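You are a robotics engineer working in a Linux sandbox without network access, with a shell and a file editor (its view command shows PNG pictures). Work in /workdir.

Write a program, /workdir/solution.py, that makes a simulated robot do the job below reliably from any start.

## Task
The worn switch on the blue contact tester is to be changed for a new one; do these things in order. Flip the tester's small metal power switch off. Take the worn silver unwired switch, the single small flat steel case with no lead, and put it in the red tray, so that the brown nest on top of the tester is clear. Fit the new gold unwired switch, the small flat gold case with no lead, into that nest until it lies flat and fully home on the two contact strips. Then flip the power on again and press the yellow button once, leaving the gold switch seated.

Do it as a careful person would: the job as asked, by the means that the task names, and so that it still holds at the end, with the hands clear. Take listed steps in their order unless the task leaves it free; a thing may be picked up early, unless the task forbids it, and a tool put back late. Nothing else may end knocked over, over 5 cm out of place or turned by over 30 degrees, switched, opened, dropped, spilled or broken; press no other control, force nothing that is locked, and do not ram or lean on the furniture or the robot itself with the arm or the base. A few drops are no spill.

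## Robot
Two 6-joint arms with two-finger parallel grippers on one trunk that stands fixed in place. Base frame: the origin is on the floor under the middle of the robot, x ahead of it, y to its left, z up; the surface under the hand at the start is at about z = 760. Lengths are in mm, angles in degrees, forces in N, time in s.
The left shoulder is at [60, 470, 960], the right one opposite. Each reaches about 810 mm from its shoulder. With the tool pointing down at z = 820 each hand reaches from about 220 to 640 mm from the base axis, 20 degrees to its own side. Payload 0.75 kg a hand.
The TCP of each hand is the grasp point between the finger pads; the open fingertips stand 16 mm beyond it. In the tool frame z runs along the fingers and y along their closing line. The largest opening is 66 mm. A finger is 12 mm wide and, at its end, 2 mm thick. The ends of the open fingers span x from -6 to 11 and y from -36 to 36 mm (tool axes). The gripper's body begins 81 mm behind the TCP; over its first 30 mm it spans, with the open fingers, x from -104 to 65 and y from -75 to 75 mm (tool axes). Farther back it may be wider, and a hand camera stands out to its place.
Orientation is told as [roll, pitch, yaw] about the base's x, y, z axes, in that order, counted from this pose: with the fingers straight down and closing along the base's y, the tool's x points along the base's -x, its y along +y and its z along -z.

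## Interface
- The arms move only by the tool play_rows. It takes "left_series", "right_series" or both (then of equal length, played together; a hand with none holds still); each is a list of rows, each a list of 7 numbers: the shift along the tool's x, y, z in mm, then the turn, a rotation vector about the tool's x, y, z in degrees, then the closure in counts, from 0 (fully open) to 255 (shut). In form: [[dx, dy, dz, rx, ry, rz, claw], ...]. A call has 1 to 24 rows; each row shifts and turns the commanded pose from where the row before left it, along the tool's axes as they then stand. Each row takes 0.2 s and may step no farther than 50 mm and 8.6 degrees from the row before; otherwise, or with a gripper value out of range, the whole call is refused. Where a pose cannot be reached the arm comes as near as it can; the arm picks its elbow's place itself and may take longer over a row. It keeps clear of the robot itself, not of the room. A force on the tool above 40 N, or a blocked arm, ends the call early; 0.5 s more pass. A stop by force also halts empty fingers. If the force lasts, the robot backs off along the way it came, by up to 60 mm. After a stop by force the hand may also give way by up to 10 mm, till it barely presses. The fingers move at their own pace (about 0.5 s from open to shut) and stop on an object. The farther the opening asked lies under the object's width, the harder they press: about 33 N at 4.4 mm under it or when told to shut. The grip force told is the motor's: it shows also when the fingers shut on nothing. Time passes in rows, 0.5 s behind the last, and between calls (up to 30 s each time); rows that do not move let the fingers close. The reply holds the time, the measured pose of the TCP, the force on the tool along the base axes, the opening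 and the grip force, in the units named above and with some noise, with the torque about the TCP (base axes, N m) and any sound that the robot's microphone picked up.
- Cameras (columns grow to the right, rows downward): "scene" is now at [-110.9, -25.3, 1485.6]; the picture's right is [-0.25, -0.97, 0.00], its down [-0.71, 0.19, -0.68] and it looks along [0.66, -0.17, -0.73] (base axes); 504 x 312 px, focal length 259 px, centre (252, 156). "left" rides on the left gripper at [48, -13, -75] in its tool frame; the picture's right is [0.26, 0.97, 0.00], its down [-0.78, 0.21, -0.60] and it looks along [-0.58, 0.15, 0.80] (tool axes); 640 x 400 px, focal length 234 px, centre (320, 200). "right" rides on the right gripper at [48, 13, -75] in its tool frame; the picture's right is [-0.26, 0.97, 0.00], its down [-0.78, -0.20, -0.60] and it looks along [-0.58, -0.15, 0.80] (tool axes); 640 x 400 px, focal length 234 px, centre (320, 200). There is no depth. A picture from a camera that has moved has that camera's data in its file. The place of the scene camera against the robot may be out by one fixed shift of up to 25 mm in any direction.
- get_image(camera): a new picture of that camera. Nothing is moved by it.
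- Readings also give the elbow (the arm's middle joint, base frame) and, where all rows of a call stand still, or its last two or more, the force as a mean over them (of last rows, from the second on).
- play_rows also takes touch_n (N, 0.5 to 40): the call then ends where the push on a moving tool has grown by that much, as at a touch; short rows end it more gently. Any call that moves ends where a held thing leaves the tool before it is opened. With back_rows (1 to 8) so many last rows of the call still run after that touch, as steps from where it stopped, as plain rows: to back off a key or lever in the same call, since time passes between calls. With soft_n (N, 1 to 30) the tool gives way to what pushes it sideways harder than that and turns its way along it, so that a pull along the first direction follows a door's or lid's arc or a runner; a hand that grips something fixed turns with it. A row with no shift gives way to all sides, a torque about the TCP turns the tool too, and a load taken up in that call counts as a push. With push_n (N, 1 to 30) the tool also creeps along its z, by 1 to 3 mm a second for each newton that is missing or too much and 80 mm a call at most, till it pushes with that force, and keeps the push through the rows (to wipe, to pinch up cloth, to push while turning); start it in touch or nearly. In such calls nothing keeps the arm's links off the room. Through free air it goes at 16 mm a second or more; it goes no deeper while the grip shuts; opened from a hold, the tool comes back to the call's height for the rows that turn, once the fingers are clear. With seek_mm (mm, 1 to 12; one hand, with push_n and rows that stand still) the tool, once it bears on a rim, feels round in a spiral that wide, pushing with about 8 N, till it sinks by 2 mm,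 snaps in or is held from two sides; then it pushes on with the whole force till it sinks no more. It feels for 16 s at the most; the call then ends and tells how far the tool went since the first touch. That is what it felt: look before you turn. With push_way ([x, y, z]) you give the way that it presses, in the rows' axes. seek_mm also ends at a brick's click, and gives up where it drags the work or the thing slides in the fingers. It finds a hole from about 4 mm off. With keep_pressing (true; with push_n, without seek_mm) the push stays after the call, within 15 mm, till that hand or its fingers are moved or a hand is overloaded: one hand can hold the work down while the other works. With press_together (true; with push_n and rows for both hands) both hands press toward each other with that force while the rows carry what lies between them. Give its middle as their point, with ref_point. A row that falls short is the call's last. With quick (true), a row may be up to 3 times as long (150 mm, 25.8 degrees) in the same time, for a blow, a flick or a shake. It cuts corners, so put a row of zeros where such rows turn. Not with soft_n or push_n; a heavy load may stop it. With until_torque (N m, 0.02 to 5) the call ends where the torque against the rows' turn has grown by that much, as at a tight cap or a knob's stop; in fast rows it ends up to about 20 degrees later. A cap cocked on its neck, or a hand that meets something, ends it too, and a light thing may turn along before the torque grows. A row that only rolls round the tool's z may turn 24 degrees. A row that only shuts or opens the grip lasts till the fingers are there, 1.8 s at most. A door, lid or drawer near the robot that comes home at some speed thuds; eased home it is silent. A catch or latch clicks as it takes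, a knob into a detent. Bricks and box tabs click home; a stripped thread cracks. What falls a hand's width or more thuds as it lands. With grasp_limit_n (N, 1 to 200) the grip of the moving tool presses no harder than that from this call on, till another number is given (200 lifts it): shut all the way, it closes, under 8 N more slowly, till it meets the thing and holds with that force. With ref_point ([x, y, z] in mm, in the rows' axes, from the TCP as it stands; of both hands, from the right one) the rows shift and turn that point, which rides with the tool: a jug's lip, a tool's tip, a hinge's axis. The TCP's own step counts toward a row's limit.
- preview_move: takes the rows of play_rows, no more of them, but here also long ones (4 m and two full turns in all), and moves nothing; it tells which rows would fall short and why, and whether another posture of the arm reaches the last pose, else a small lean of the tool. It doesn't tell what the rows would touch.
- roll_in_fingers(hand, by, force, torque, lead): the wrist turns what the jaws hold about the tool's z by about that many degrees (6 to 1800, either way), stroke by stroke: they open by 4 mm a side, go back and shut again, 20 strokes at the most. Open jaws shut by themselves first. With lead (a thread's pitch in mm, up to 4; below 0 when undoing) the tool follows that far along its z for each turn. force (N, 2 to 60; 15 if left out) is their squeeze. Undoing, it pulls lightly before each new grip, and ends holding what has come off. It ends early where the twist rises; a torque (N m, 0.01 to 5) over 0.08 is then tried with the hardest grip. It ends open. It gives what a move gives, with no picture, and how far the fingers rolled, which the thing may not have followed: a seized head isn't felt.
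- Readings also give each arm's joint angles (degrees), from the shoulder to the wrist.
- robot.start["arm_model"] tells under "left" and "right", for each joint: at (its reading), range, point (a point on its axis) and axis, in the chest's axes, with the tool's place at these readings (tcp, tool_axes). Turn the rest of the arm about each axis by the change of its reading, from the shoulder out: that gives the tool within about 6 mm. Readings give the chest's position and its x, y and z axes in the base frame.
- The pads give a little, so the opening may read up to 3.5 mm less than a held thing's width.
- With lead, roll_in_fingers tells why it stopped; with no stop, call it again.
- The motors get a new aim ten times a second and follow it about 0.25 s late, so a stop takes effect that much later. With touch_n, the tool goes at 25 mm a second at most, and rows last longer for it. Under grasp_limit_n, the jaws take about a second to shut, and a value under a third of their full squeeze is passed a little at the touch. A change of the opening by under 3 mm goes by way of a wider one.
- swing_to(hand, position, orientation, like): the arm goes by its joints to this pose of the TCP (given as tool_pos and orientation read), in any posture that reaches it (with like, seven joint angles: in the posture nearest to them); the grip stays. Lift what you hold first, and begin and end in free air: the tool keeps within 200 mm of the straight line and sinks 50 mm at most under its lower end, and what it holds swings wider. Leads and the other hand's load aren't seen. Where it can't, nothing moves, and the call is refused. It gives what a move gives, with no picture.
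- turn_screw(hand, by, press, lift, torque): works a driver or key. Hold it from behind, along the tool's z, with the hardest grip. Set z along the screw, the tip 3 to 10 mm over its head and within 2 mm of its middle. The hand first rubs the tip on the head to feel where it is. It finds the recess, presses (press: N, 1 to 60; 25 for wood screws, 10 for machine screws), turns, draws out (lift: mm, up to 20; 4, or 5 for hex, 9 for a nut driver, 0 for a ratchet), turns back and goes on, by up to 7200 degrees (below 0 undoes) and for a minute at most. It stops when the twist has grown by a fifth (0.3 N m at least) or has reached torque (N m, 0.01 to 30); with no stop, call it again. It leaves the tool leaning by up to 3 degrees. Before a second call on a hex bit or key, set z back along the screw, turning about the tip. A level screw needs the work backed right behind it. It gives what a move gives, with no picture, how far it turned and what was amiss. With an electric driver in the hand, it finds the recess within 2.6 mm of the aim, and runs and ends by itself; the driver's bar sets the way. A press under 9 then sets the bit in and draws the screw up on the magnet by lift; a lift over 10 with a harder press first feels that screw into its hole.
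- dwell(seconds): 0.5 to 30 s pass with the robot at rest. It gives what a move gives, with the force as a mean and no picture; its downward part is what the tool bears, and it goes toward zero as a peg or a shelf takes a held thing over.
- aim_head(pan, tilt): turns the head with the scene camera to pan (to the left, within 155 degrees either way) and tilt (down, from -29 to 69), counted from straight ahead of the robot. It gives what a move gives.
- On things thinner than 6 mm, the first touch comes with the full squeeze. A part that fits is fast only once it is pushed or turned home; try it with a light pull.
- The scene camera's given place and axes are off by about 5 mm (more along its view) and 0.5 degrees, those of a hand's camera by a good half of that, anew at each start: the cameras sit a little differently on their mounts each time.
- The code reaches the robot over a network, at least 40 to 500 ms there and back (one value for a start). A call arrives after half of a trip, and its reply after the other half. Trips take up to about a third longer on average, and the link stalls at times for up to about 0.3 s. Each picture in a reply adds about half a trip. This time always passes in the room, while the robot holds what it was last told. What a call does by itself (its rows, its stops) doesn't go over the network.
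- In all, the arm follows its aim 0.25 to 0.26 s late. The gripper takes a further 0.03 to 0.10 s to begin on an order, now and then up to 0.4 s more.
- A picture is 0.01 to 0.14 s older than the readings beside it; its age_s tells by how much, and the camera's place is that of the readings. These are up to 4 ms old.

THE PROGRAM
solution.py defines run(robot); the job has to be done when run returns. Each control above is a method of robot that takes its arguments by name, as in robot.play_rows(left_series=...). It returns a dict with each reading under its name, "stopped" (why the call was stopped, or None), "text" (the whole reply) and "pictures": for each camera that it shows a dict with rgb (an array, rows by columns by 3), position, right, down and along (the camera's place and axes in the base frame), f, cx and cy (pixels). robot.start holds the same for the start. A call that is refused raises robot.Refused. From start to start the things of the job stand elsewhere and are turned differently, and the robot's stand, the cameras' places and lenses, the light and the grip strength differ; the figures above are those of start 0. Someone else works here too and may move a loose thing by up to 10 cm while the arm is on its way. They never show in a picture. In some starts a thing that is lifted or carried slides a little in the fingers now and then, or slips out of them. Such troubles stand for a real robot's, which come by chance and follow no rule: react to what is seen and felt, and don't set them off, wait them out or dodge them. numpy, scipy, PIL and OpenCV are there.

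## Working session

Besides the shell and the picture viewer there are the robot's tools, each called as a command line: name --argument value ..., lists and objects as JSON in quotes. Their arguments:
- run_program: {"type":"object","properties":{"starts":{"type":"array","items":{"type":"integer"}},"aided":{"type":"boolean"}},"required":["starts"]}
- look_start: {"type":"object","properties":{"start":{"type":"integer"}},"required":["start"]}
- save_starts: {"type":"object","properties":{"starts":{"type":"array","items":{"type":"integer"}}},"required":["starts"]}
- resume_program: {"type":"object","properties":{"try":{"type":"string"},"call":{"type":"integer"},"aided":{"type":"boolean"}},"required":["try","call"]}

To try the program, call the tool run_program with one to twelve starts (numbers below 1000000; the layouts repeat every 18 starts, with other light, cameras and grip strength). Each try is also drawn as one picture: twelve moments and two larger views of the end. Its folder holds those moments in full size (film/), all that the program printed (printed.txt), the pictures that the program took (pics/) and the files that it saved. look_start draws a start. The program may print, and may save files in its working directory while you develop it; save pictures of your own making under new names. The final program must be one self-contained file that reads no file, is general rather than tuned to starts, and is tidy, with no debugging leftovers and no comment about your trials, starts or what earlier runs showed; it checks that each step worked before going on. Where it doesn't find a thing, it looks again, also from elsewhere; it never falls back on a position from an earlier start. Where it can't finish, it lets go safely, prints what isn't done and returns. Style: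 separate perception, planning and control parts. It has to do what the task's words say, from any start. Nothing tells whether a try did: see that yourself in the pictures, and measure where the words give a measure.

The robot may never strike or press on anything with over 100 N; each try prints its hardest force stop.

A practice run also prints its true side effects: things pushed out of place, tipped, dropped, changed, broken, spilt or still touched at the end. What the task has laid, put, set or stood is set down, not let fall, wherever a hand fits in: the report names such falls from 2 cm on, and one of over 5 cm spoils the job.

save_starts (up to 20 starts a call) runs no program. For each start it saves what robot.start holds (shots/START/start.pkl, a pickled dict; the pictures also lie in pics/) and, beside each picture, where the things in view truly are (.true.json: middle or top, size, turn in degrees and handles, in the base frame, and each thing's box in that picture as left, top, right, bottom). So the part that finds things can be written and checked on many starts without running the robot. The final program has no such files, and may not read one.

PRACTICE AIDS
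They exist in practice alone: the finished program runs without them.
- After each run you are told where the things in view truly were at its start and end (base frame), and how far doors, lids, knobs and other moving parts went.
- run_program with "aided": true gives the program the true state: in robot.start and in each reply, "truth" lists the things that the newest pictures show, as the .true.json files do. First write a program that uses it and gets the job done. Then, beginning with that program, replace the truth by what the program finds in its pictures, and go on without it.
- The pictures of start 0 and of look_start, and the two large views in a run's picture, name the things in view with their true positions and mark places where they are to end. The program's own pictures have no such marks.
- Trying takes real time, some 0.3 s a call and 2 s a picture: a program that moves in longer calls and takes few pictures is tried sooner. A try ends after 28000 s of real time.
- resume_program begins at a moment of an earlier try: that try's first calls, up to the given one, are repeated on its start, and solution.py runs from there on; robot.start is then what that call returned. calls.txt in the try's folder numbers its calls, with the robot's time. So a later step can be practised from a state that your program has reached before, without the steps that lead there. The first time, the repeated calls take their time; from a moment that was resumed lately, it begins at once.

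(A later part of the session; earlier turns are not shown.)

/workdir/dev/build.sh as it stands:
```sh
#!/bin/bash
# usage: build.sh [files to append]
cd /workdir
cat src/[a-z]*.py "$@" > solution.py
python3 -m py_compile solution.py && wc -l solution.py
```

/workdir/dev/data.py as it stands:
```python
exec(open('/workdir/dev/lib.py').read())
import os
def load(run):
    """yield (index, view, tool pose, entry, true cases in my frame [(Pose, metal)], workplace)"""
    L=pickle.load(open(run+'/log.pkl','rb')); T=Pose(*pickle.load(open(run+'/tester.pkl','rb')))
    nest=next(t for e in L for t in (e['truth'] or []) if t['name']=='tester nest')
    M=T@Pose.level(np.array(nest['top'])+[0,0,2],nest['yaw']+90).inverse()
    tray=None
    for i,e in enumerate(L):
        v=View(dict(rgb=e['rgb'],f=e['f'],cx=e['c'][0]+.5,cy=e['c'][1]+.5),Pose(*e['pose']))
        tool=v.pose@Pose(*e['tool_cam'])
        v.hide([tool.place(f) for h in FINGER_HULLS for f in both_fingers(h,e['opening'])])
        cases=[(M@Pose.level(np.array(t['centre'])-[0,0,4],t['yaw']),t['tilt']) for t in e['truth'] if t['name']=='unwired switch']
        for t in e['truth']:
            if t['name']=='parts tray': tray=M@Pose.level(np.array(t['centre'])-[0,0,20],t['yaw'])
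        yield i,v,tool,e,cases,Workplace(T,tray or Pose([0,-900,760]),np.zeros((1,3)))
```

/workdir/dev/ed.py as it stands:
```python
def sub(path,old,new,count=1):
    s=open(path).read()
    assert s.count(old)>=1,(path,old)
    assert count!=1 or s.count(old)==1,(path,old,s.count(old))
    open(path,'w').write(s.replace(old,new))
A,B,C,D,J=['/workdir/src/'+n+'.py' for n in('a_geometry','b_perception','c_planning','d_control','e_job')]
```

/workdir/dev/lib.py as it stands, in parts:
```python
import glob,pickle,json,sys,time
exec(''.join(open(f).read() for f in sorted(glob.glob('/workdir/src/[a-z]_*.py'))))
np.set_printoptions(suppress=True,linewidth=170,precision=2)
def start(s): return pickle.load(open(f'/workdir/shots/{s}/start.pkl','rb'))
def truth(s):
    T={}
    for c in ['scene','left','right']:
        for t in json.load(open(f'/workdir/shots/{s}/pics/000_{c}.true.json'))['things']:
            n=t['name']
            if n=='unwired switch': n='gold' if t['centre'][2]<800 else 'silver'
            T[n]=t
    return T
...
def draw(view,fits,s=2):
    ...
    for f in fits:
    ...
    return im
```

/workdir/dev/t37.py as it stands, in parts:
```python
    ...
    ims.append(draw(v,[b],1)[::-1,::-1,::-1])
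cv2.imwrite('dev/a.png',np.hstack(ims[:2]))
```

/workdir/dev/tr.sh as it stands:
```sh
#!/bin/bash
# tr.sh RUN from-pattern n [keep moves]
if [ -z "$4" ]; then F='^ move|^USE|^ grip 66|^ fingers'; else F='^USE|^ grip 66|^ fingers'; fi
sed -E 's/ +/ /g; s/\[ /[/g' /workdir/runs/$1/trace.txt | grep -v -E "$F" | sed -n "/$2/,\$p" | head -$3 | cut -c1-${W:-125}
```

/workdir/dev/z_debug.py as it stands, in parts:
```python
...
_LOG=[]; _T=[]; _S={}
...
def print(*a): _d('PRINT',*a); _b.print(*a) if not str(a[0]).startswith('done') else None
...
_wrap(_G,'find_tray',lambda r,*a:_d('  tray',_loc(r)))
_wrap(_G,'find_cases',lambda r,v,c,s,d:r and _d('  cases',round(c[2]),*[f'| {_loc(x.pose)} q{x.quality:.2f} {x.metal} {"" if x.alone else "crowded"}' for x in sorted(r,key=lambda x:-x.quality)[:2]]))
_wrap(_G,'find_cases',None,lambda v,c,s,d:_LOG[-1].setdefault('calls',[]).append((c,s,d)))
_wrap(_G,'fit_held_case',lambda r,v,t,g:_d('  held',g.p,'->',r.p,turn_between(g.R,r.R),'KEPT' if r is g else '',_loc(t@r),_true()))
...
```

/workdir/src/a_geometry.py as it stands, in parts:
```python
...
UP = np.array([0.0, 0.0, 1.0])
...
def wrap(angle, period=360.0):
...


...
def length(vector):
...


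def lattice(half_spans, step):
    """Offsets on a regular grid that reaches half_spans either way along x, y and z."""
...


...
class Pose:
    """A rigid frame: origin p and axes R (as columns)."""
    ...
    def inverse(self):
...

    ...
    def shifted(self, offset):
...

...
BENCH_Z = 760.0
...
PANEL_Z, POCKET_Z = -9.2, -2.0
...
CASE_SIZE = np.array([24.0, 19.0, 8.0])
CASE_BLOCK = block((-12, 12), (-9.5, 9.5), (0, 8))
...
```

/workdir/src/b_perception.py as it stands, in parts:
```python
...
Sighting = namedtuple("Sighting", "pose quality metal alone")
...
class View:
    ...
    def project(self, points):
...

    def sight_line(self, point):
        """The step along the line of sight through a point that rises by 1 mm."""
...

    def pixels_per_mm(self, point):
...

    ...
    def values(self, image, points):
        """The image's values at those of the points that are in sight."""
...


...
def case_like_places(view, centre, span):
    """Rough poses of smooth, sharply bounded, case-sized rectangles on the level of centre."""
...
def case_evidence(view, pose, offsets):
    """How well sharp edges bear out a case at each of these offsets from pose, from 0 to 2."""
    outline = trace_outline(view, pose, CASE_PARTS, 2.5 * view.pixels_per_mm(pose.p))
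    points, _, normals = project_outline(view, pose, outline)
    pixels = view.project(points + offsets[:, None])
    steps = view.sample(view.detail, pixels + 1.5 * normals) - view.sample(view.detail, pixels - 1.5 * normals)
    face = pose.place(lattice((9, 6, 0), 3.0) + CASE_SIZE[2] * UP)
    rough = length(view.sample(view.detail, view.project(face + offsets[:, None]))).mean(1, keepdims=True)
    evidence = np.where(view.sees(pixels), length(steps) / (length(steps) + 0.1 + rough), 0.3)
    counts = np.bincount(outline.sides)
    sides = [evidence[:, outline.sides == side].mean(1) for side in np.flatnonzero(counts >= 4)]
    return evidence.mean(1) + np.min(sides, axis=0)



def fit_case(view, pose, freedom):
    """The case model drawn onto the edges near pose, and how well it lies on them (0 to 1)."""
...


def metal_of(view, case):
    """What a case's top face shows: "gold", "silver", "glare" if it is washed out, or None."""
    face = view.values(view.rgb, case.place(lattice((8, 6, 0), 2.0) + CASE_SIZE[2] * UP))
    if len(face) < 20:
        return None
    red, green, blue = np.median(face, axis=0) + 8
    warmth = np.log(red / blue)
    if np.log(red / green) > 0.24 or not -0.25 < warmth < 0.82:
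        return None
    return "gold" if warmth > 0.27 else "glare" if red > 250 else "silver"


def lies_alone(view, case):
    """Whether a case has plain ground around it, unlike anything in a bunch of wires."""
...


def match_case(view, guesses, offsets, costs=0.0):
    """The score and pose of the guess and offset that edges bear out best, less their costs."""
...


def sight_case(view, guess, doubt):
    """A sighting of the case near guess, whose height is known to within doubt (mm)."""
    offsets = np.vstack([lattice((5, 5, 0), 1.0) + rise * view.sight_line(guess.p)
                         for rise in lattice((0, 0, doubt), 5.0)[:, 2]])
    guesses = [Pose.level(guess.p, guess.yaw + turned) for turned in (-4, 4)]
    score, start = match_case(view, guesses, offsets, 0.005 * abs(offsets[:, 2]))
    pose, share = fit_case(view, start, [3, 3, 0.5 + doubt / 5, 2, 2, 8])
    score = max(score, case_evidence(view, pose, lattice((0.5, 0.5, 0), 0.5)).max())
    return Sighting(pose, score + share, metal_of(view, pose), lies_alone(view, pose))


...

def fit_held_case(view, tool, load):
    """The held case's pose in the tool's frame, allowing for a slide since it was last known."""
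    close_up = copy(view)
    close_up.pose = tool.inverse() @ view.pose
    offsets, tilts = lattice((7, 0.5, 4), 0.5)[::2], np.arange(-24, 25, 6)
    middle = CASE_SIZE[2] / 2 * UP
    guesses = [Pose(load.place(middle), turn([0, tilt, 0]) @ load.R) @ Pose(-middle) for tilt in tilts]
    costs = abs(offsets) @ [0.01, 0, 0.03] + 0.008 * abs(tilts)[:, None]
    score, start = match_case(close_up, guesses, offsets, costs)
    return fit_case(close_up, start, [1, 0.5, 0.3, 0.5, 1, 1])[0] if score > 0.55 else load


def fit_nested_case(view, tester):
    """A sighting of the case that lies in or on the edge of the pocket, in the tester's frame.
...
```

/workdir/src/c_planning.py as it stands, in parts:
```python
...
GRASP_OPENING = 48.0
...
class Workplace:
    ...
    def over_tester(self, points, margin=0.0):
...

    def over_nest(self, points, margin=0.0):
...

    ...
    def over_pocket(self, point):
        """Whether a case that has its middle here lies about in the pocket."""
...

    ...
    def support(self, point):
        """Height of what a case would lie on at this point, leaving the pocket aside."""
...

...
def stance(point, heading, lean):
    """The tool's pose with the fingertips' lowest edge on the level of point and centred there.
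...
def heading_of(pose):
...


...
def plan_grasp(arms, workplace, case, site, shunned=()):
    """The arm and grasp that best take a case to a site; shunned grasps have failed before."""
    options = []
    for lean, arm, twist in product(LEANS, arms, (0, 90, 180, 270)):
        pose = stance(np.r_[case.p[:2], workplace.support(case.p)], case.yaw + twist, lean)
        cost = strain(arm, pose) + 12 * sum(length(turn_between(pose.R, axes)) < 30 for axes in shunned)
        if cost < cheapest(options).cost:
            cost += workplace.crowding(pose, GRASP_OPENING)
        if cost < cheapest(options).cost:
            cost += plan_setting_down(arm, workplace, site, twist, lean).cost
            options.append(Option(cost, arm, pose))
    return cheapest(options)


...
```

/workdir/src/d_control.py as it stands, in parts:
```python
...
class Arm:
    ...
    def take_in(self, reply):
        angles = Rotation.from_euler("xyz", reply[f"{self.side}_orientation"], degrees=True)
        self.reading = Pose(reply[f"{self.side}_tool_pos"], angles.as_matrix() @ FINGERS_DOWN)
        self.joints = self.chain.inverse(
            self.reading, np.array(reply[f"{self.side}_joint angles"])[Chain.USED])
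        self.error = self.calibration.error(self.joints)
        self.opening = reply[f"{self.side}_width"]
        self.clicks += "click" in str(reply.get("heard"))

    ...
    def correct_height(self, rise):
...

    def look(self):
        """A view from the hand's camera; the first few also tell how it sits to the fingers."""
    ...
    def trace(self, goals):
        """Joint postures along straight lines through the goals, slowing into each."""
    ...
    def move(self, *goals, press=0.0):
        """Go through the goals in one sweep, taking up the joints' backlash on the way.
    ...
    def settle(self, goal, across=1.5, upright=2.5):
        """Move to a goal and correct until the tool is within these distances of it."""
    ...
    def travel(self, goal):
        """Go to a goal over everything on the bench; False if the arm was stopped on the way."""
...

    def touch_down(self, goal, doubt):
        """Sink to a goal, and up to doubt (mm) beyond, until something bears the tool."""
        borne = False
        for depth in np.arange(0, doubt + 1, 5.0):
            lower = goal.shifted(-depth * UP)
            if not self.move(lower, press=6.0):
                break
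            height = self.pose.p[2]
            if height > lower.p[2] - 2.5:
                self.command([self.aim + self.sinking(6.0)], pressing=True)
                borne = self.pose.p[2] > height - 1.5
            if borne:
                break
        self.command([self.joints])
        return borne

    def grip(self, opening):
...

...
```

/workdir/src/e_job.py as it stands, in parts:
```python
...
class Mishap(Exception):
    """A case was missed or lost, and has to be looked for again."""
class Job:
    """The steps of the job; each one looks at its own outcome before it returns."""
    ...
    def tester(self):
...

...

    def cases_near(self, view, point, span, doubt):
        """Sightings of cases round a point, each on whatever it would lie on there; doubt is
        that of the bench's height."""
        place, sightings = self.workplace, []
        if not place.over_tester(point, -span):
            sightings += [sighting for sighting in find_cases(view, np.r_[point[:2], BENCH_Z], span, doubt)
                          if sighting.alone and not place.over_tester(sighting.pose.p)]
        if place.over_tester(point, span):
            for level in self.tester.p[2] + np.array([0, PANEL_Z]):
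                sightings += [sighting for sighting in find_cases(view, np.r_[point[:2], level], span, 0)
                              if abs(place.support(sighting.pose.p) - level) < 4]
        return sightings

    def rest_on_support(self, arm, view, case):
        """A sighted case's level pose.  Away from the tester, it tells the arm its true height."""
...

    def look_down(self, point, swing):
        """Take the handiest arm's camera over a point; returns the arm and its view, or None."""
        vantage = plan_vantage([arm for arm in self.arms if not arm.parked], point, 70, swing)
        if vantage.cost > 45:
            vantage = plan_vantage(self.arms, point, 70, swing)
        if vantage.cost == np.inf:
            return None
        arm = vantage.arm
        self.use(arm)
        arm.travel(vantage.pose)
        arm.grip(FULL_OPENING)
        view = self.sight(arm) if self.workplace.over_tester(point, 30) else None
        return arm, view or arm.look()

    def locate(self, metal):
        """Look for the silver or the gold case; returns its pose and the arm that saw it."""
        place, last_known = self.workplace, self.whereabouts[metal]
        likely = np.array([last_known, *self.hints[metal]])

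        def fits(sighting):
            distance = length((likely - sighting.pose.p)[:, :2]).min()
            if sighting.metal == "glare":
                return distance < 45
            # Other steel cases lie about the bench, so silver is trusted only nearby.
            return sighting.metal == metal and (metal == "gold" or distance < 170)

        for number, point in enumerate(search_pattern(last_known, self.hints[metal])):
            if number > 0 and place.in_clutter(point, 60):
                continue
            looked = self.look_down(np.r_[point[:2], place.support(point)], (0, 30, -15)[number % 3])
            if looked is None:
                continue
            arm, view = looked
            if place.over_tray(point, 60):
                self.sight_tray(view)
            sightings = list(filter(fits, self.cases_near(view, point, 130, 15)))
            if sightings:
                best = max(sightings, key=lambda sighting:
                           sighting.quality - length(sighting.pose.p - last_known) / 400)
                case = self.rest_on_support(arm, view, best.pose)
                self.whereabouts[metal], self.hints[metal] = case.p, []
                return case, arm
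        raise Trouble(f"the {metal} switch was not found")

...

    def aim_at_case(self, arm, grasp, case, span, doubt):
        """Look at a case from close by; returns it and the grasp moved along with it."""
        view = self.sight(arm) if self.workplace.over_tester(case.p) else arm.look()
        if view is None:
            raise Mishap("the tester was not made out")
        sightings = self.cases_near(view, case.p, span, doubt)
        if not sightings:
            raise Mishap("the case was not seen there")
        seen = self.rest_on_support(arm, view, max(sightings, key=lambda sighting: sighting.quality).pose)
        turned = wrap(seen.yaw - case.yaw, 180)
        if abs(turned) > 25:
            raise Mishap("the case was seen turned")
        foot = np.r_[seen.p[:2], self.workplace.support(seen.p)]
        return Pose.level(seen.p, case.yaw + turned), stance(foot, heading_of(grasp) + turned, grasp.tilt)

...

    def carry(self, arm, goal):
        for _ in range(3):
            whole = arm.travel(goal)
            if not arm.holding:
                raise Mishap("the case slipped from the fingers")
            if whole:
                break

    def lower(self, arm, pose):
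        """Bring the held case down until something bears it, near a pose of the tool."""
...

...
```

```bash
cd /workdir; python3 - <<'E'
exec(open('/workdir/dev/ed.py').read())
s=open(B).read()
a=s.index('def sight_case('); b=s.index('def fit_held_case')
s=s[:a]+'''def sight_case(view, guess):
    """A sighting of the case near guess and on its level."""
    guesses = [Pose.level(guess.p, guess.yaw + turned) for turned in (-4, 4)]
    score, start = match_case(view, guesses, lattice((5, 5, 0), 1.0))
    pose, share = fit_case(view, start, [3, 3, 1, 2, 2, 8])
    score = max(score, case_evidence(view, pose, lattice((0.5, 0.5, 0), 0.5)).max())
    level = Pose.level(pose.p + (guess.p - pose.p)[2] * view.sight_line(pose.p), pose.yaw)
    return Sighting(level, score + share, metal_of(view, pose), lies_alone(view, pose))


def find_cases(view, centre, span):
    """Sightings of the cases that lie within span of centre and about on its level."""
    sightings = []
    for rough in case_like_places(view, centre, span):
        either_way = [sight_case(view, Pose.level(rough.p, rough.yaw + quarter)) for quarter in (0, 90)]
        sightings.append(max(either_way, key=lambda sighting: sighting.quality))
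    return [sighting for sighting in sightings if sighting.quality > 1.45 and sighting.metal]


'''+s[b:]
s=s.replace("np.min(sides, axis=0)\n\n\n\n","np.min(sides, axis=0)\n\n\n")
open(B,'w').write(s)

s=open(J).read()
a=s.index('    def cases_near('); b=s.index('    def look_down(')
s=s[:a]+'''    def cases_near(self, view, point, span):
        """Sightings of cases round a point, each on whatever it would lie on there."""
        place, sightings = self.workplace, []
        if not place.over_tester(point, -span):
            floor = BENCH_Z if place.over_tester(point) else place.support(point)
            sightings += [sighting for sighting in find_cases(view, np.r_[point[:2], floor], span)
                          if sighting.alone and not place.over_tester(sighting.pose.p)]
        if place.over_tester(point, span):
            for level in self.tester.p[2] + np.array([0, PANEL_Z]):
                sightings += [sighting for sighting in find_cases(view, np.r_[point[:2], level], span)
                              if abs(place.support(sighting.pose.p) - level) < 4]
        return sightings

    def resting_pose(self, view, case):
        """A sighted case's pose once it is moved along the line of sight onto what bears it."""
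        place = self.workplace
        level = self.tester.p[2] + POCKET_Z if place.over_pocket(case.p) else place.support(case.p)
        return case.shifted((level - case.p[2]) * view.sight_line(case.p))

'''+s[b:]
s=s.replace("self.cases_near(view, point, 130, 15)","self.cases_near(view, point, 130)")
s=s.replace("self.rest_on_support(arm, view, best.pose)","self.resting_pose(view, best.pose)")
a=s.index('    def aim_at_case('); b=s.index('    def carry(')
s=s[:a]+'''    def aim_at_case(self, arm, grasp, case, span):
        """Look at a case from close by; returns it and the grasp moved along with it."""
        on_tester = self.workplace.over_tester(case.p)
        view = self.sight(arm) if on_tester else arm.look()
        if view is None:
            raise Mishap("the tester was not made out")
        if on_tester and metal_of(view, case) == "glare":
            return case, grasp
        sightings = self.cases_near(view, case.p, span)
        if not sightings:
            raise Mishap("the case was not seen there")
        seen = self.resting_pose(view, max(sightings, key=lambda sighting: sighting.quality).pose)
        turned = wrap(seen.yaw - case.yaw, 90)
        if abs(turned) > 25:
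            raise Mishap("the case was seen turned")
        foot = np.r_[seen.p[:2], self.workplace.support(seen.p)]
        return seen, stance(foot, heading_of(grasp) + turned, grasp.tilt)

    def feel_support(self, arm, grasp, case):
        """Set the open fingertips down beside a case to learn the hand's true height; returns
        how far the case then lies from where it was seen."""
        arm.settle(grasp.shifted(11 * UP), across=2.5, upright=4.0)
        sight = (arm.hand @ arm.mount).p - case.p
        if not arm.touch_down(grasp, 10):
            raise Mishap("the fingertips did not come down beside the case")
        rise = grasp.p[2] - arm.pose.p[2]
        if rise < -6:
            raise Mishap("the fingertips met something beside the case")
        arm.correct_height(rise)
        return rise * (UP - sight / sight[2])

    def pick(self, arm, grasp, case):
        """Take hold of a case by its upper part, so that the fingertips stay out of the pocket."""
        if not arm.travel(grasp.shifted(30 * UP)):
            raise Mishap("the hand was stopped on its way to the case")
        arm.grip(GRASP_OPENING)
        case, grasp = self.aim_at_case(arm, grasp, case, 40)
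        arm.settle(grasp.shifted(13 * UP), across=2.5, upright=4.0)
        case, grasp = self.aim_at_case(arm, grasp, case, 15)
        if not self.workplace.over_nest(case.p):
            drift = self.feel_support(arm, grasp, case)
            case, grasp = case.shifted(drift), grasp.shifted(drift)
        height = max(1.8, case.p[2] + 3.0 - self.workplace.support(case.p))
        arm.settle(grasp.shifted(height * UP), across=2.0, upright=1.1)

        arm.grip(0)
        arm.origin = arm.pose
        if not CASE_SIZE[1] - 3.5 < arm.opening < CASE_SIZE[0] + 2:
            raise Mishap("the fingers did not close squarely on the case")
        lengthwise = arm.opening + 1.3 > CASE_SIZE[:2].mean()
        arm.load = arm.pose.inverse() @ Pose.level(case.p, heading_of(arm.pose) + 90 * lengthwise)
        arm.load.p[1] = 0.0

'''+s[b:]
open(J,'w').write(s)
sub(C,"12 * sum(length(turn_between","40 * sum(length(turn_between")
sub(D,"""            if not self.move(lower, press=6.0):
                break
            height = self.pose.p[2]
            if height > lower.p[2] - 2.5:
""","""            if not self.move(lower, press=6.0):
                break
            height, borne = self.pose.p[2], self.force[2] > 24
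            if not borne and height > lower.p[2] - 2.5:
""")
sub(D,"""        self.opening = reply[f"{self.side}_width"]
""","""        self.opening, self.force = reply[f"{self.side}_width"], reply[f"{self.side}_force"]
""")
Z='/workdir/dev/z_debug.py'
sub(Z,"lambda r,v,c,s,d:r and","lambda r,v,c,s:r and"); sub(Z,"lambda v,c,s,d:_LOG[-1].setdefault('calls',[]).append((c,s,d))","lambda v,c,s:_LOG[-1].setdefault('calls',[]).append((c,s))")
E
grep -h "press" runs/019*/trace.txt | grep -v PRINT | sed -E 's/ +/ /g; s/.*miss//' | awk '{print}' | sed -E "s/\{'press': //; s/\}//" | head -60 | column -c 200
```

```text
bash: column: command not found
```

```bash
cd /workdir; python3 - <<'E'
import re,glob,numpy as np
rows=[]
for f in glob.glob('runs/01[789]*/trace.txt'):
    for l in open(f):
        m=re.search(r"miss \[(.*?)\] \{'press': 6.0\} \[(.*?)\]",l)
        if m: rows.append((float(m[1].split()[2]),float(m[2].split(',')[2])))
r=np.array(rows)
for lo,hi in((-20,-4),(-4,-2.5),(-2.5,-1),(-1,1),(1,3),(3,6),(6,20)):
    x=r[(r[:,0]>=lo)&(r[:,0]<hi),1]; print(lo,hi,len(x),np.percentile(x,[0,50,100]).round() if len(x) else '')
E
dev/build.sh dev/z_debug.py
cat > dev/t38.py <<'E'
exec(open('/workdir/dev/data.py').read())
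# find_cases against the truth on logged views (tester-tracked views and bench views of runs with the joint calibration)
stat={'nest':[],'bench':[]}
for run in sys.argv[1:]:
    for i,v,tool,e,cases,W in load(run):
        if e['opening']<40 or not e['calls']: continue
        job=Job.__new__(Job); job.workplace=W
        for c,tilt in cases:
            if length((c.p-e['calls'][0][0])[:2])>45: continue
            S=[s for s in job.cases_near(v,c.p,40)]
            k='nest' if W.over_tester(c.p) else 'bench'
            if not S: print(run[5:],i,'none',metal_of(v,c),end=' | '); continue
            b=max(S,key=lambda s:s.quality); p=job.resting_pose(v,b.pose)
            stat[k].append((length((p.p-c.p)[:2]),abs(wrap(p.yaw-c.yaw,90)),abs(wrap(p.yaw-c.yaw,180))>45,b.quality))
            if stat[k][-1][0]>(3 if k=='nest' else 9) or stat[k][-1][2]: print(run[5:],i,k,(p.p-c.p)[:2].round(),round(wrap(p.yaw-c.yaw,180)),b.metal,f'{b.quality:.2f}',end=' | ')
for k,x in stat.items(): x=np.array(x); print('\n',k,len(x),np.percentile(x[:,0],[50,90,100]),np.percentile(x[:,1],[50,90,100]),x[:,2].sum(),np.percentile(x[:,3],[0,10,50]))
E
export OMP_NUM_THREADS=1; python3 dev/t38.py runs/019* > /tmp/o1 & python3 dev/t38.py runs/017* runs/018_start1[03] >/tmp/o2; wait; cat /tmp/o1 /tmp/o2
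```

```text
-20 -4 10 [ 5.  8. 14.]
-4 -2.5 4 [ 7.  9. 14.]
-2.5 -1 10 [-3. 10. 18.]
-1 1 39 [-1. 11. 26.]
1 3 18 [ 2. 12. 23.]
3 6 3 [ 8. 10. 18.]
6 20 1 [30. 30. 30.]
1719 solution.py
019_start11 16 bench [ 8. -5.] 0 silver 2.11 | 019_start17 9 none silver | 019_start17 10 nest [ 0. -2.] 88 silver 1.61 | 019_start17 11 nest [3. 0.] -3 silver 1.61 | 019_start17 14 nest [ 3. -3.] 87 silver 1.64 | 019_start17 15 nest [ 3. -3.] 89 silver 1.77 | 019_start17 16 nest [-1.  0.] 83 silver 1.70 | 019_start17 17 none silver | 019_start17 18 nest [0. 1.] 87 silver 1.67 | 019_start17 19 none silver | 019_start17 22 nest [-2.  0.] 82 silver 1.59 | 019_start17 24 nest [ 0. -3.] 85 silver 1.67 | 019_start17 26 nest [-8. -1.] 2 silver 1.48 | 019_start17 27 none glare | 019_start17 28 nest [0. 1.] 86 silver 1.62 | 019_start17 29 nest [3. 0.] -3 silver 1.51 | 019_start17 30 nest [0. 1.] 84 silver 1.70 | 019_start17 31 nest [3. 2.] -5 silver 1.79 | 
 nest 36 [1.13 3.27 8.45] [1.72 5.22 8.09] 9.0 [1.47 1.51 1.7 ]

 bench 28 [2.07 5.   9.15] [0.3  0.73 1.9 ] 0.0 [1.69 1.81 1.98]
017_start1 7 nest [ 2. 23.] -2 silver 2.01 | 017_start1 9 nest [27. 22.] 86 silver 1.59 | 017_start1 14 bench [  3. -23.] -2 silver 1.94 | 017_start1 15 bench [ -5. -33.] -1 gold 1.97 | 017_start5 11 bench [-10.  18.] 0 silver 2.03 | 017_start5 12 bench [ 1. 14.] -1 gold 1.99 | 017_start6 11 bench [ 7. -7.] 2 silver 2.39 | 017_start6 12 bench [ 4. -9.] -1 gold 2.03 | 017_start6 15 none glare | 017_start6 17 none glare | 017_start6 20 none glare | 018_start10 9 bench [ 11. -19.] 0 silver 2.14 | 018_start10 16 bench [ 12. -11.] 0 silver 2.32 | 018_start10 17 bench [  1. -10.] 0 gold 2.20 | 018_start10 18 bench [  4. -11.] -1 gold 2.19 | 018_start10 19 bench [  3. -11.] -1 gold 2.04 | 
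 nest 33 [ 0.87  1.44 35.05] [0.52 1.89 4.38] 1.0 [1.59 1.75 1.95]

 bench 43 [ 5.87 15.33 33.37] [0.7  1.5  2.02] 0.0 [1.47 1.73 2.03]
```

```bash
cd /workdir; python3 - <<'E'
exec(open('/workdir/dev/ed.py').read())
sub(B,"""    return "gold" if warmth > 0.27 else "glare" if red > 250 else "silver"
""","""    washed_out = red - 8 > 0.95 * np.percentile(view.rgb[..., 0], 99.9)
    return "gold" if warmth > 0.27 else "glare" if washed_out else "silver"
""")
E
cat > /tmp/t.py <<'E'
exec(open('/workdir/dev/data.py').read())
for i,v,tool,e,cases,W in load('runs/019_start17'):
    if i in(9,17,19,27,11): 
        c=[c for c,t in cases if c.p[2]>800][0]; print(i,metal_of(v,c),np.median(v.values(v.rgb,c.place(lattice((8,6,0),2.)+8*UP)),axis=0),np.percentile(v.rgb[...,0],99.9))
E
python3 /tmp/t.py; dev/build.sh dev/z_debug.py
```

```text
9 glare [226. 233. 242.] 232.0
11 silver [73. 73. 68.] 223.0
17 glare [230. 237. 247.] 236.0
19 silver [74. 75. 70.] 228.0
27 glare [243. 250. 255.] 250.0
1720 solution.py
```

run_program --starts '[16,17,20,22,26]' --aided true

```text
start 16: the program ran to its end; ended at 234 s after 128 calls; force stops 0; side effects: none; picture: runs/020_start16/film.png
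truly, at the start (base frame, mm): tester power switch middle [501.0, -43.0, 839.0], turned to 18.0 degrees (shut -18.0, open 18.0); unwired switch middle [505.0, 97.0, 836.0], turned 62.0 degrees; red parts tray top [356.0, -97.0, 763.0], turned 64.0 degrees; unwired switch middle [280.0, 42.0, 764.0], turned -171.0 degrees; tester nest top [500.0, 82.0, 830.0], turned -90.0 degrees; test button middle [497.0, 10.0, 827.0], slid to -0.0 (shut 0.0, open 4.0); parts tray middle [356.0, -97.0, 780.0], turned 64.0 degrees; heat dial middle [514.0, -281.0, 845.0], turned to 0.0 degrees (shut 0.0, open 180.0); wired switch middle [314.0, 399.0, 843.0], turned -47.0 degrees; switch bunch middle [473.0, 380.0, 789.0], turned -90.0 degrees; switch bunch middle [536.0, 332.0, 805.0], turned -90.0 degrees; white sleeve bunch middle [475.0, 408.0, 822.0], turned -87.0 degrees
truly, at the end (base frame, mm): tester power switch middle [501.0, -43.0, 839.0], turned to 18.0 degrees (shut -18.0, open 18.0); unwired switch middle [363.0, -103.0, 768.0], turned 30.0 degrees; red parts tray top [357.0, -98.0, 763.0], turned 64.0 degrees; unwired switch middle [501.0, 82.0, 834.0], turned -90.0 degrees; tester nest top [500.0, 82.0, 830.0], turned -90.0 degrees; test button middle [497.0, 10.0, 827.0], slid to -0.0 (shut 0.0, open 4.0); wired switch middle [314.0, 399.0, 843.0], turned -47.0 degrees; wired switch middle [346.0, 494.0, 858.0], turned -72.0 degrees; wired switch middle [328.0, 546.0, 870.0], turned -100.0 degrees; wired switch middle [401.0, 516.0, 858.0], turned -91.0 degrees; white sleeve bunch middle [475.0, 408.0, 822.0], turned -87.0 degrees; wired switch middle [386.0, 548.0, 857.0], turned -75.0 degrees; switch bunch middle [464.0, 459.0, 821.0], turned -90.0 degrees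; cooling fan switch middle [510.0, -336.0, 852.0], turned to -18.0 degrees (shut -18.0, open 18.0); wired switch middle [310.0, 513.0, 789.0], turned -81.0 degrees; switch bunch middle [473.0, 380.0, 789.0], turned -90.0 degrees
truly, parts that move: tester power switch turns from -18 (shut) to 18 (open) degrees: 18 at the start, -18 to 18 on the way, 18 at the end; test button slides from 0 (shut) to 4 (open) mm: -0 at the start, -0 to 4 on the way, -0 at the end; heat dial turns from 0 (shut) to 180 (open) degrees: 0 at the start, 0 to 0 on the way, 0 at the end; cooling fan switch turns from -18 (shut) to 18 (open) degrees: -18 at the start, -18 to -18 on the way, -18 at the end

start 17: the program ran to its end; ended at 257 s after 151 calls; force stops 0; side effects: none; picture: runs/020_start17/film.png
truly, at the start (base frame, mm): tester power switch middle [501.0, -93.0, 839.0], turned to 18.0 degrees (shut -18.0, open 18.0); unwired switch middle [495.0, 33.0, 835.0], turned 8.0 degrees; red parts tray top [353.0, -190.0, 763.0], turned 159.0 degrees; unwired switch middle [354.0, 53.0, 764.0], turned -107.0 degrees; tester nest top [500.0, 32.0, 830.0], turned -90.0 degrees; wired switch middle [314.0, 349.0, 843.0], turned -47.0 degrees; parts tray middle [353.0, -190.0, 780.0], turned 159.0 degrees; white sleeve bunch middle [475.0, 358.0, 822.0], turned -87.0 degrees; switch bunch middle [473.0, 330.0, 789.0], turned -90.0 degrees; switch bunch middle [536.0, 282.0, 805.0], turned -90.0 degrees; switch bunch middle [464.0, 409.0, 821.0], turned -90.0 degrees; wired switch middle [327.0, 400.0, 805.0], turned -159.0 degrees; wired switch middle [346.0, 444.0, 858.0], turned -72.0 degrees; heat dial middle [514.0, -331.0, 845.0], turned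 to 0.0 degrees (shut 0.0, open 180.0); white sleeve bunch middle [540.0, 329.0, 828.0], turned -91.0 degrees; steel case middle [267.0, 381.0, 764.0], turned -110.0 degrees
truly, at the end (base frame, mm): unwired switch middle [356.0, -188.0, 768.0], turned 120.0 degrees; red parts tray top [355.0, -189.0, 763.0], turned 159.0 degrees; unwired switch middle [502.0, 31.0, 834.0], turned -90.0 degrees; tester nest top [500.0, 32.0, 830.0], turned -90.0 degrees; test button middle [497.0, -40.0, 827.0], slid to -0.0 (shut 0.0, open 4.0); wired switch middle [314.0, 349.0, 843.0], turned -47.0 degrees; wired switch middle [346.0, 444.0, 858.0], turned -72.0 degrees; wired switch middle [328.0, 496.0, 870.0], turned -100.0 degrees; wired switch middle [401.0, 466.0, 858.0], turned -91.0 degrees; wired switch middle [386.0, 498.0, 857.0], turned -75.0 degrees; switch bunch middle [464.0, 409.0, 821.0], turned -90.0 degrees; wired switch middle [310.0, 463.0, 789.0], turned -81.0 degrees; white sleeve bunch middle [475.0, 358.0, 822.0], turned -87.0 degrees; steel case middle [267.0, 381.0, 764.0], turned -110.0 degrees; switch lead middle [464.0, 472.0, 845.0]; cooling fan switch middle [510.0, -386.0, 852.0], turned to -18.0 degrees (shut -18.0, open 18.0)
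truly, parts that move: tester power switch turns from -18 (shut) to 18 (open) degrees: 18 at the start, -18 to 18 on the way, 18 at the end; heat dial turns from 0 (shut) to 180 (open) degrees: 0 at the start, 0 to 0 on the way, 0 at the end; test button slides from 0 (shut) to 4 (open) mm: -0 at the start, -0 to 4 on the way, -0 at the end; cooling fan switch turns from -18 (shut) to 18 (open) degrees: -18 at the start, -18 to -18 on the way, -18 at the end

start 20: the program ran to its end; ended at 248 s after 178 calls; force stops 0; side effects: none; picture: runs/020_start20/film.png
truly, at the start (base frame, mm): tester power switch middle [501.0, 7.0, 839.0], turned to 18.0 degrees (shut -18.0, open 18.0); unwired switch middle [500.0, 115.0, 836.0], turned -90.0 degrees; red parts tray top [320.0, -120.0, 763.0], turned -90.0 degrees; unwired switch middle [340.0, 100.0, 764.0], turned -90.0 degrees; tester nest top [500.0, 132.0, 830.0], turned -90.0 degrees; test button middle [497.0, 60.0, 827.0], slid to -0.0 (shut 0.0, open 4.0); parts tray middle [320.0, -120.0, 780.0], turned -90.0 degrees; heat dial middle [514.0, -231.0, 845.0], turned to 0.0 degrees (shut 0.0, open 180.0); wired switch middle [314.0, 449.0, 843.0], turned -47.0 degrees; switch bunch middle [536.0, 382.0, 805.0], turned -90.0 degrees; switch bunch middle [473.0, 430.0, 789.0], turned -90.0 degrees; white sleeve bunch middle [475.0, 458.0, 822.0], turned -87.0 degrees; white sleeve bunch middle [540.0, 429.0, 828.0], turned -91.0 degrees; switch bunch middle [464.0, 509.0, 821.0], turned -90.0 degrees; wired switch middle [327.0, 500.0, 805.0], turned -159.0 degrees
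truly, at the end (base frame, mm): tester power switch middle [501.0, 7.0, 839.0], turned to 18.0 degrees (shut -18.0, open 18.0); unwired switch middle [323.0, -94.0, 768.0], turned 178.0 degrees; red parts tray top [320.0, -121.0, 763.0], turned -90.0 degrees; unwired switch middle [500.0, 133.0, 834.0], turned -90.0 degrees; tester nest top [500.0, 132.0, 830.0], turned -90.0 degrees; test button middle [497.0, 60.0, 827.0], slid to -0.0 (shut 0.0, open 4.0); wired switch middle [314.0, 449.0, 843.0], turned -47.0 degrees; wired switch middle [346.0, 544.0, 858.0], turned -72.0 degrees; wired switch middle [328.0, 596.0, 870.0], turned -100.0 degrees; white sleeve bunch middle [475.0, 458.0, 822.0], turned -87.0 degrees; wired switch middle [401.0, 566.0, 858.0], turned -91.0 degrees; switch bunch middle [464.0, 509.0, 821.0], turned -90.0 degrees; cooling fan switch middle [510.0, -286.0, 852.0], turned to -18.0 degrees (shut -18.0, open 18.0); switch bunch middle [473.0, 430.0, 789.0], turned -90.0 degrees; wired switch middle [386.0, 598.0, 857.0], turned -75.0 degrees; wired switch middle [310.0, 563.0, 789.0], turned -81.0 degrees
truly, parts that move: tester power switch turns from -18 (shut) to 18 (open) degrees: 18 at the start, -18 to 18 on the way, 18 at the end; test button slides from 0 (shut) to 4 (open) mm: -0 at the start, -0 to 4 on the way, -0 at the end; heat dial turns from 0 (shut) to 180 (open) degrees: 0 at the start, 0 to 0 on the way, 0 at the end; cooling fan switch turns from -18 (shut) to 18 (open) degrees: -18 at the start, -18 to -18 on the way, -18 at the end
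gold switch: the case slipped from the fingers; looking again

start 22: the program ran to its end; ended at 161 s after 131 calls; force stops 0; side effects: none; picture: runs/020_start22/film.png
truly, at the start (base frame, mm): unwired switch middle [562.0, 239.0, 836.0], turned -125.0 degrees; red parts tray top [418.0, 73.0, 763.0], turned 126.0 degrees; unwired switch middle [322.0, 285.0, 764.0], turned 101.0 degrees; tester nest top [550.0, 232.0, 830.0], turned -90.0 degrees; test button middle [547.0, 160.0, 827.0], slid to -0.0 (shut 0.0, open 4.0); parts tray middle [418.0, 73.0, 780.0], turned 126.0 degrees; heat dial middle [564.0, -131.0, 845.0], turned to 0.0 degrees (shut 0.0, open 180.0); cooling fan switch middle [560.0, -186.0, 852.0], turned to -18.0 degrees (shut -18.0, open 18.0); wired switch middle [364.0, 549.0, 843.0], turned -47.0 degrees
truly, at the end (base frame, mm): tester power switch middle [551.0, 107.0, 839.0], turned to 18.0 degrees (shut -18.0, open 18.0); unwired switch middle [424.0, 69.0, 768.0], turned -125.0 degrees; red parts tray top [420.0, 72.0, 763.0], turned 125.0 degrees; unwired switch middle [550.0, 233.0, 834.0], turned 90.0 degrees; tester nest top [550.0, 232.0, 830.0], turned -90.0 degrees; test button middle [547.0, 160.0, 827.0], slid to -0.0 (shut 0.0, open 4.0); wired switch middle [396.0, 644.0, 858.0], turned -72.0 degrees; white sleeve bunch middle [525.0, 558.0, 822.0], turned -87.0 degrees; switch bunch middle [523.0, 530.0, 789.0], turned -90.0 degrees; switch bunch middle [513.0, 609.0, 821.0], turned -90.0 degrees; wired switch middle [378.0, 696.0, 870.0], turned -100.0 degrees; wired switch middle [451.0, 666.0, 858.0], turned -91.0 degrees; switch bunch middle [586.0, 482.0, 805.0], turned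 -90.0 degrees; wired switch middle [436.0, 698.0, 857.0], turned -75.0 degrees; white sleeve bunch middle [590.0, 529.0, 828.0], turned -91.0 degrees; steel case middle [333.0, 663.0, 764.0], turned -106.0 degrees
truly, parts that move: test button slides from 0 (shut) to 4 (open) mm: -0 at the start, -0 to 4 on the way, -0 at the end; heat dial turns from 0 (shut) to 180 (open) degrees: 0 at the start, 0 to 0 on the way, 0 at the end; cooling fan switch turns from -18 (shut) to 18 (open) degrees: -18 at the start, -18 to -18 on the way, -18 at the end; tester power switch turns from -18 (shut) to 18 (open) degrees: 18 at the start, -18 to 18 on the way, 18 at the end

start 26: the program ran to its end; ended at 243 s after 153 calls; force stops 0; side effects: none; picture: runs/020_start26/film.png
truly, at the start (base frame, mm): tester power switch middle [551.0, -43.0, 839.0], turned to 18.0 degrees (shut -18.0, open 18.0); unwired switch middle [554.0, 70.0, 836.0], turned -45.0 degrees; red parts tray top [418.0, -228.0, 763.0], turned 160.0 degrees; unwired switch middle [369.0, -80.0, 764.0], turned 137.0 degrees; tester nest top [550.0, 82.0, 830.0], turned -90.0 degrees; test button middle [547.0, 10.0, 827.0], slid to -0.0 (shut 0.0, open 4.0); parts tray middle [418.0, -228.0, 780.0], turned 160.0 degrees; heat dial middle [564.0, -281.0, 845.0], turned to 0.0 degrees (shut 0.0, open 180.0); cooling fan switch middle [560.0, -336.0, 852.0], turned to -18.0 degrees (shut -18.0, open 18.0); wired switch middle [364.0, 399.0, 843.0], turned -47.0 degrees
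truly, at the end (base frame, mm): tester power switch middle [551.0, -43.0, 839.0], turned to 18.0 degrees (shut -18.0, open 18.0); unwired switch middle [419.0, -228.0, 768.0], turned -63.0 degrees; red parts tray top [418.0, -228.0, 763.0], turned 160.0 degrees; unwired switch middle [551.0, 83.0, 834.0], turned 90.0 degrees; tester nest top [550.0, 82.0, 830.0], turned -90.0 degrees; test button middle [547.0, 10.0, 827.0], slid to -0.0 (shut 0.0, open 4.0); wired switch middle [364.0, 399.0, 843.0], turned -47.0 degrees; wired switch middle [396.0, 494.0, 858.0], turned -72.0 degrees; wired switch middle [378.0, 546.0, 870.0], turned -100.0 degrees; wired switch middle [451.0, 516.0, 858.0], turned -91.0 degrees; steel case middle [317.0, 431.0, 764.0], turned -110.0 degrees; wired switch middle [436.0, 548.0, 857.0], turned -75.0 degrees; wired switch middle [360.0, 513.0, 789.0], turned -81.0 degrees; white sleeve bunch middle [525.0, 408.0, 822.0], turned -87.0 degrees; switch bunch middle [513.0, 459.0, 821.0], turned -90.0 degrees; steel case middle [333.0, 513.0, 764.0], turned -106.0 degrees
truly, parts that move: tester power switch turns from -18 (shut) to 18 (open) degrees: 18 at the start, -18 to 18 on the way, 18 at the end; test button slides from 0 (shut) to 4 (open) mm: -0 at the start, -0 to 4 on the way, -0 at the end; heat dial turns from 0 (shut) to 180 (open) degrees: 0 at the start, 0 to 0 on the way, 0 at the end; cooling fan switch turns from -18 (shut) to 18 (open) degrees: -18 at the start, -18 to -18 on the way, -18 at the end
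```

```bash
cd /workdir; W=190 dev/tr.sh 020_start20 '^SEAT' 22 m | grep -v "cases 823"; grep -h "  seated" runs/019*/trace.txt runs/020*/trace.txt | sed -E 's/ +/ /g; s/\[ /[/g; s/ t0.0//' | cut -c8-
```

```text
SEAT
 STOP stopped in row 6 (left hand): the held thing left the tool; the commanded pose is now the measured one [] [-0.2, -2.0, 4.6]
 move t101.6 l tip[-171.9 -34.9 40.6] h1 l8 w0.0 miss [-172. -41.7 9.1] 
PRINT gold switch: the case slipped from the fingers; looking again
UNBURDEN
LET_GO
 grip 30 l tip[-171.9 -34.5 39.9] h2 l8 w30.0
 move t104.7 l tip[-173.2 -32.7 43.5] h2 l7 w30.0 miss [-1.2 1.5 -10.4] 
LOCATE gold
 move t106.3 l tip[-226.3 -44.6 42. ] h-0 l0 w30.0 miss [-0.1 2.8 -1. ] 
 look#15 l tip[-226.8 -44.4 42.2] h-0 l0 w66.0
 cases 760 | [-82.7 -64.9 -72. ] y163.4 t0.0 q1.98 gold 
 cases 832 | [-201.5 90.9 0. ] y3.7 t0.0 q1.48 gold 
PLAN 126 ('left', -14, 16) direct
PICK
 move t112.4 l tip[-84.9 -65. -42.1] h-14 l16 w66.0 miss [-2.1 -0.2 -1.5] 
 grip 48 l tip[-83.1 -66.8 -41.2] h-14 l16 w48.0
 look#16 l tip[-83.3 -66.7 -41.1] h-14 l16 w48.0
 cases 760 | [-81.6 -65.5 -72. ] y165.5 t0.0 q2.20 gold 
 move t115.9 l tip[-81.7 -66.8 -56.4] h-12 l16 w48.0 miss [-0.1 -1.2 1.2] 
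 look#17 l tip[-81.9 -66.9 -56.8] h-13 l16 w48.0
 cases 760 | [-81.6 -65.6 -72. ] y165.3 t0.0 q1.96 gold 
 [-2.4 -0.8 -0.8] y90.9 q 2.08 room 0.4 gold TRUE[-2. -1. -2. 0.]
 [-0.4 -0.1 -0.8] y90.7 q 1.92 room 2.4 gold TRUE[0. 1. -2. 0.]
 [-1.6 0.3 -0.8] y89.9 q 2.08 room 1.4 gold TRUE[-1. 1. -2. 0.]
 [-1.2 -0.8 -0.8] y90.2 q 1.87 room 1.8 gold TRUE[1. 0. -2. 0.]
 [-0.2 -0.4 -0.8] y90.3 q 1.92 room 2.5 gold TRUE[1. 0. -2. 0.]
 [-0.5 -1.5 -0.8] y89.6 q 1.65 room 1.4 gold TRUE[2. -1. -2. 0.]
 [0.7 5.3 -0.8] y85.6 q 1.88 room -3.0 gold TRUE[0. 5. -1. 5.]
 [1. 4.9 -0.8] y87.0 q 2.04 room -2.4 gold TRUE[0. 5. -1. 5.]
 [-1.5 0.1 -0.8] y89.0 q 1.87 room 1.3 gold TRUE[0. 1. -2. 0.]
 [-1.1 -0.1 -0.8] y89.4 q 2.08 room 1.8 gold TRUE[0. 1. -2. 0.]
 [-0.9 1.1 -0.8] y89.3 q 1.87 room 1.8 gold TRUE[1. 1. -2. 0.]
```

```bash
cd /workdir; cat > dev/t39.py <<'E'
exec(open('/workdir/dev/data.py').read())
import re
ims=[]
for run in sys.argv[1:]:
    tr=open(run+'/trace.txt').read().split('\n'); idx=[]; last=None
    for l in tr:
        m=re.match(r' look#(\d+)',l); last=int(m[1]) if m else last
        if l.startswith('  seated'): idx.append(last)
    for i,v,tool,e,cases,W in load(run):
        if i!=idx[-1]: continue
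        c,tilt=min(cases,key=lambda c:length(c[0].p-W.tester.p)); f=fit_nested_case(v,W.tester)
        px=v.project(W.tester.place([0,0,2])); s=160/(24*v.pixels_per_mm(W.tester.p)); M=np.array([[-s,0,160+s*px[0]],[0,-s,160+s*px[1]]])
        im=cv2.warpAffine(np.ascontiguousarray(e['rgb'][:,:,::-1]),M,(320,320),flags=cv2.INTER_CUBIC)
        for P,col in((c,(0,255,0)),(W.tester@f.pose,(255,0,255))):
            for q in v.project(P.place(CASE_BLOCK)): cv2.circle(im,tuple(int(x) for x in M@np.r_[q,1]),2,col,-1)
        cv2.putText(im,run[-7:],(5,20),0,0.6,(0,255,255),2); ims.append(im)
while len(ims)%5: ims.append(ims[0]*0)
cv2.imwrite('dev/a.png',np.vstack([np.hstack(ims[i:i+5]) for i in range(0,len(ims),5)]))
E
python3 dev/t39.py runs/019_start1[145] runs/020* runs/017_start[16]
```

```text
(no output)
```

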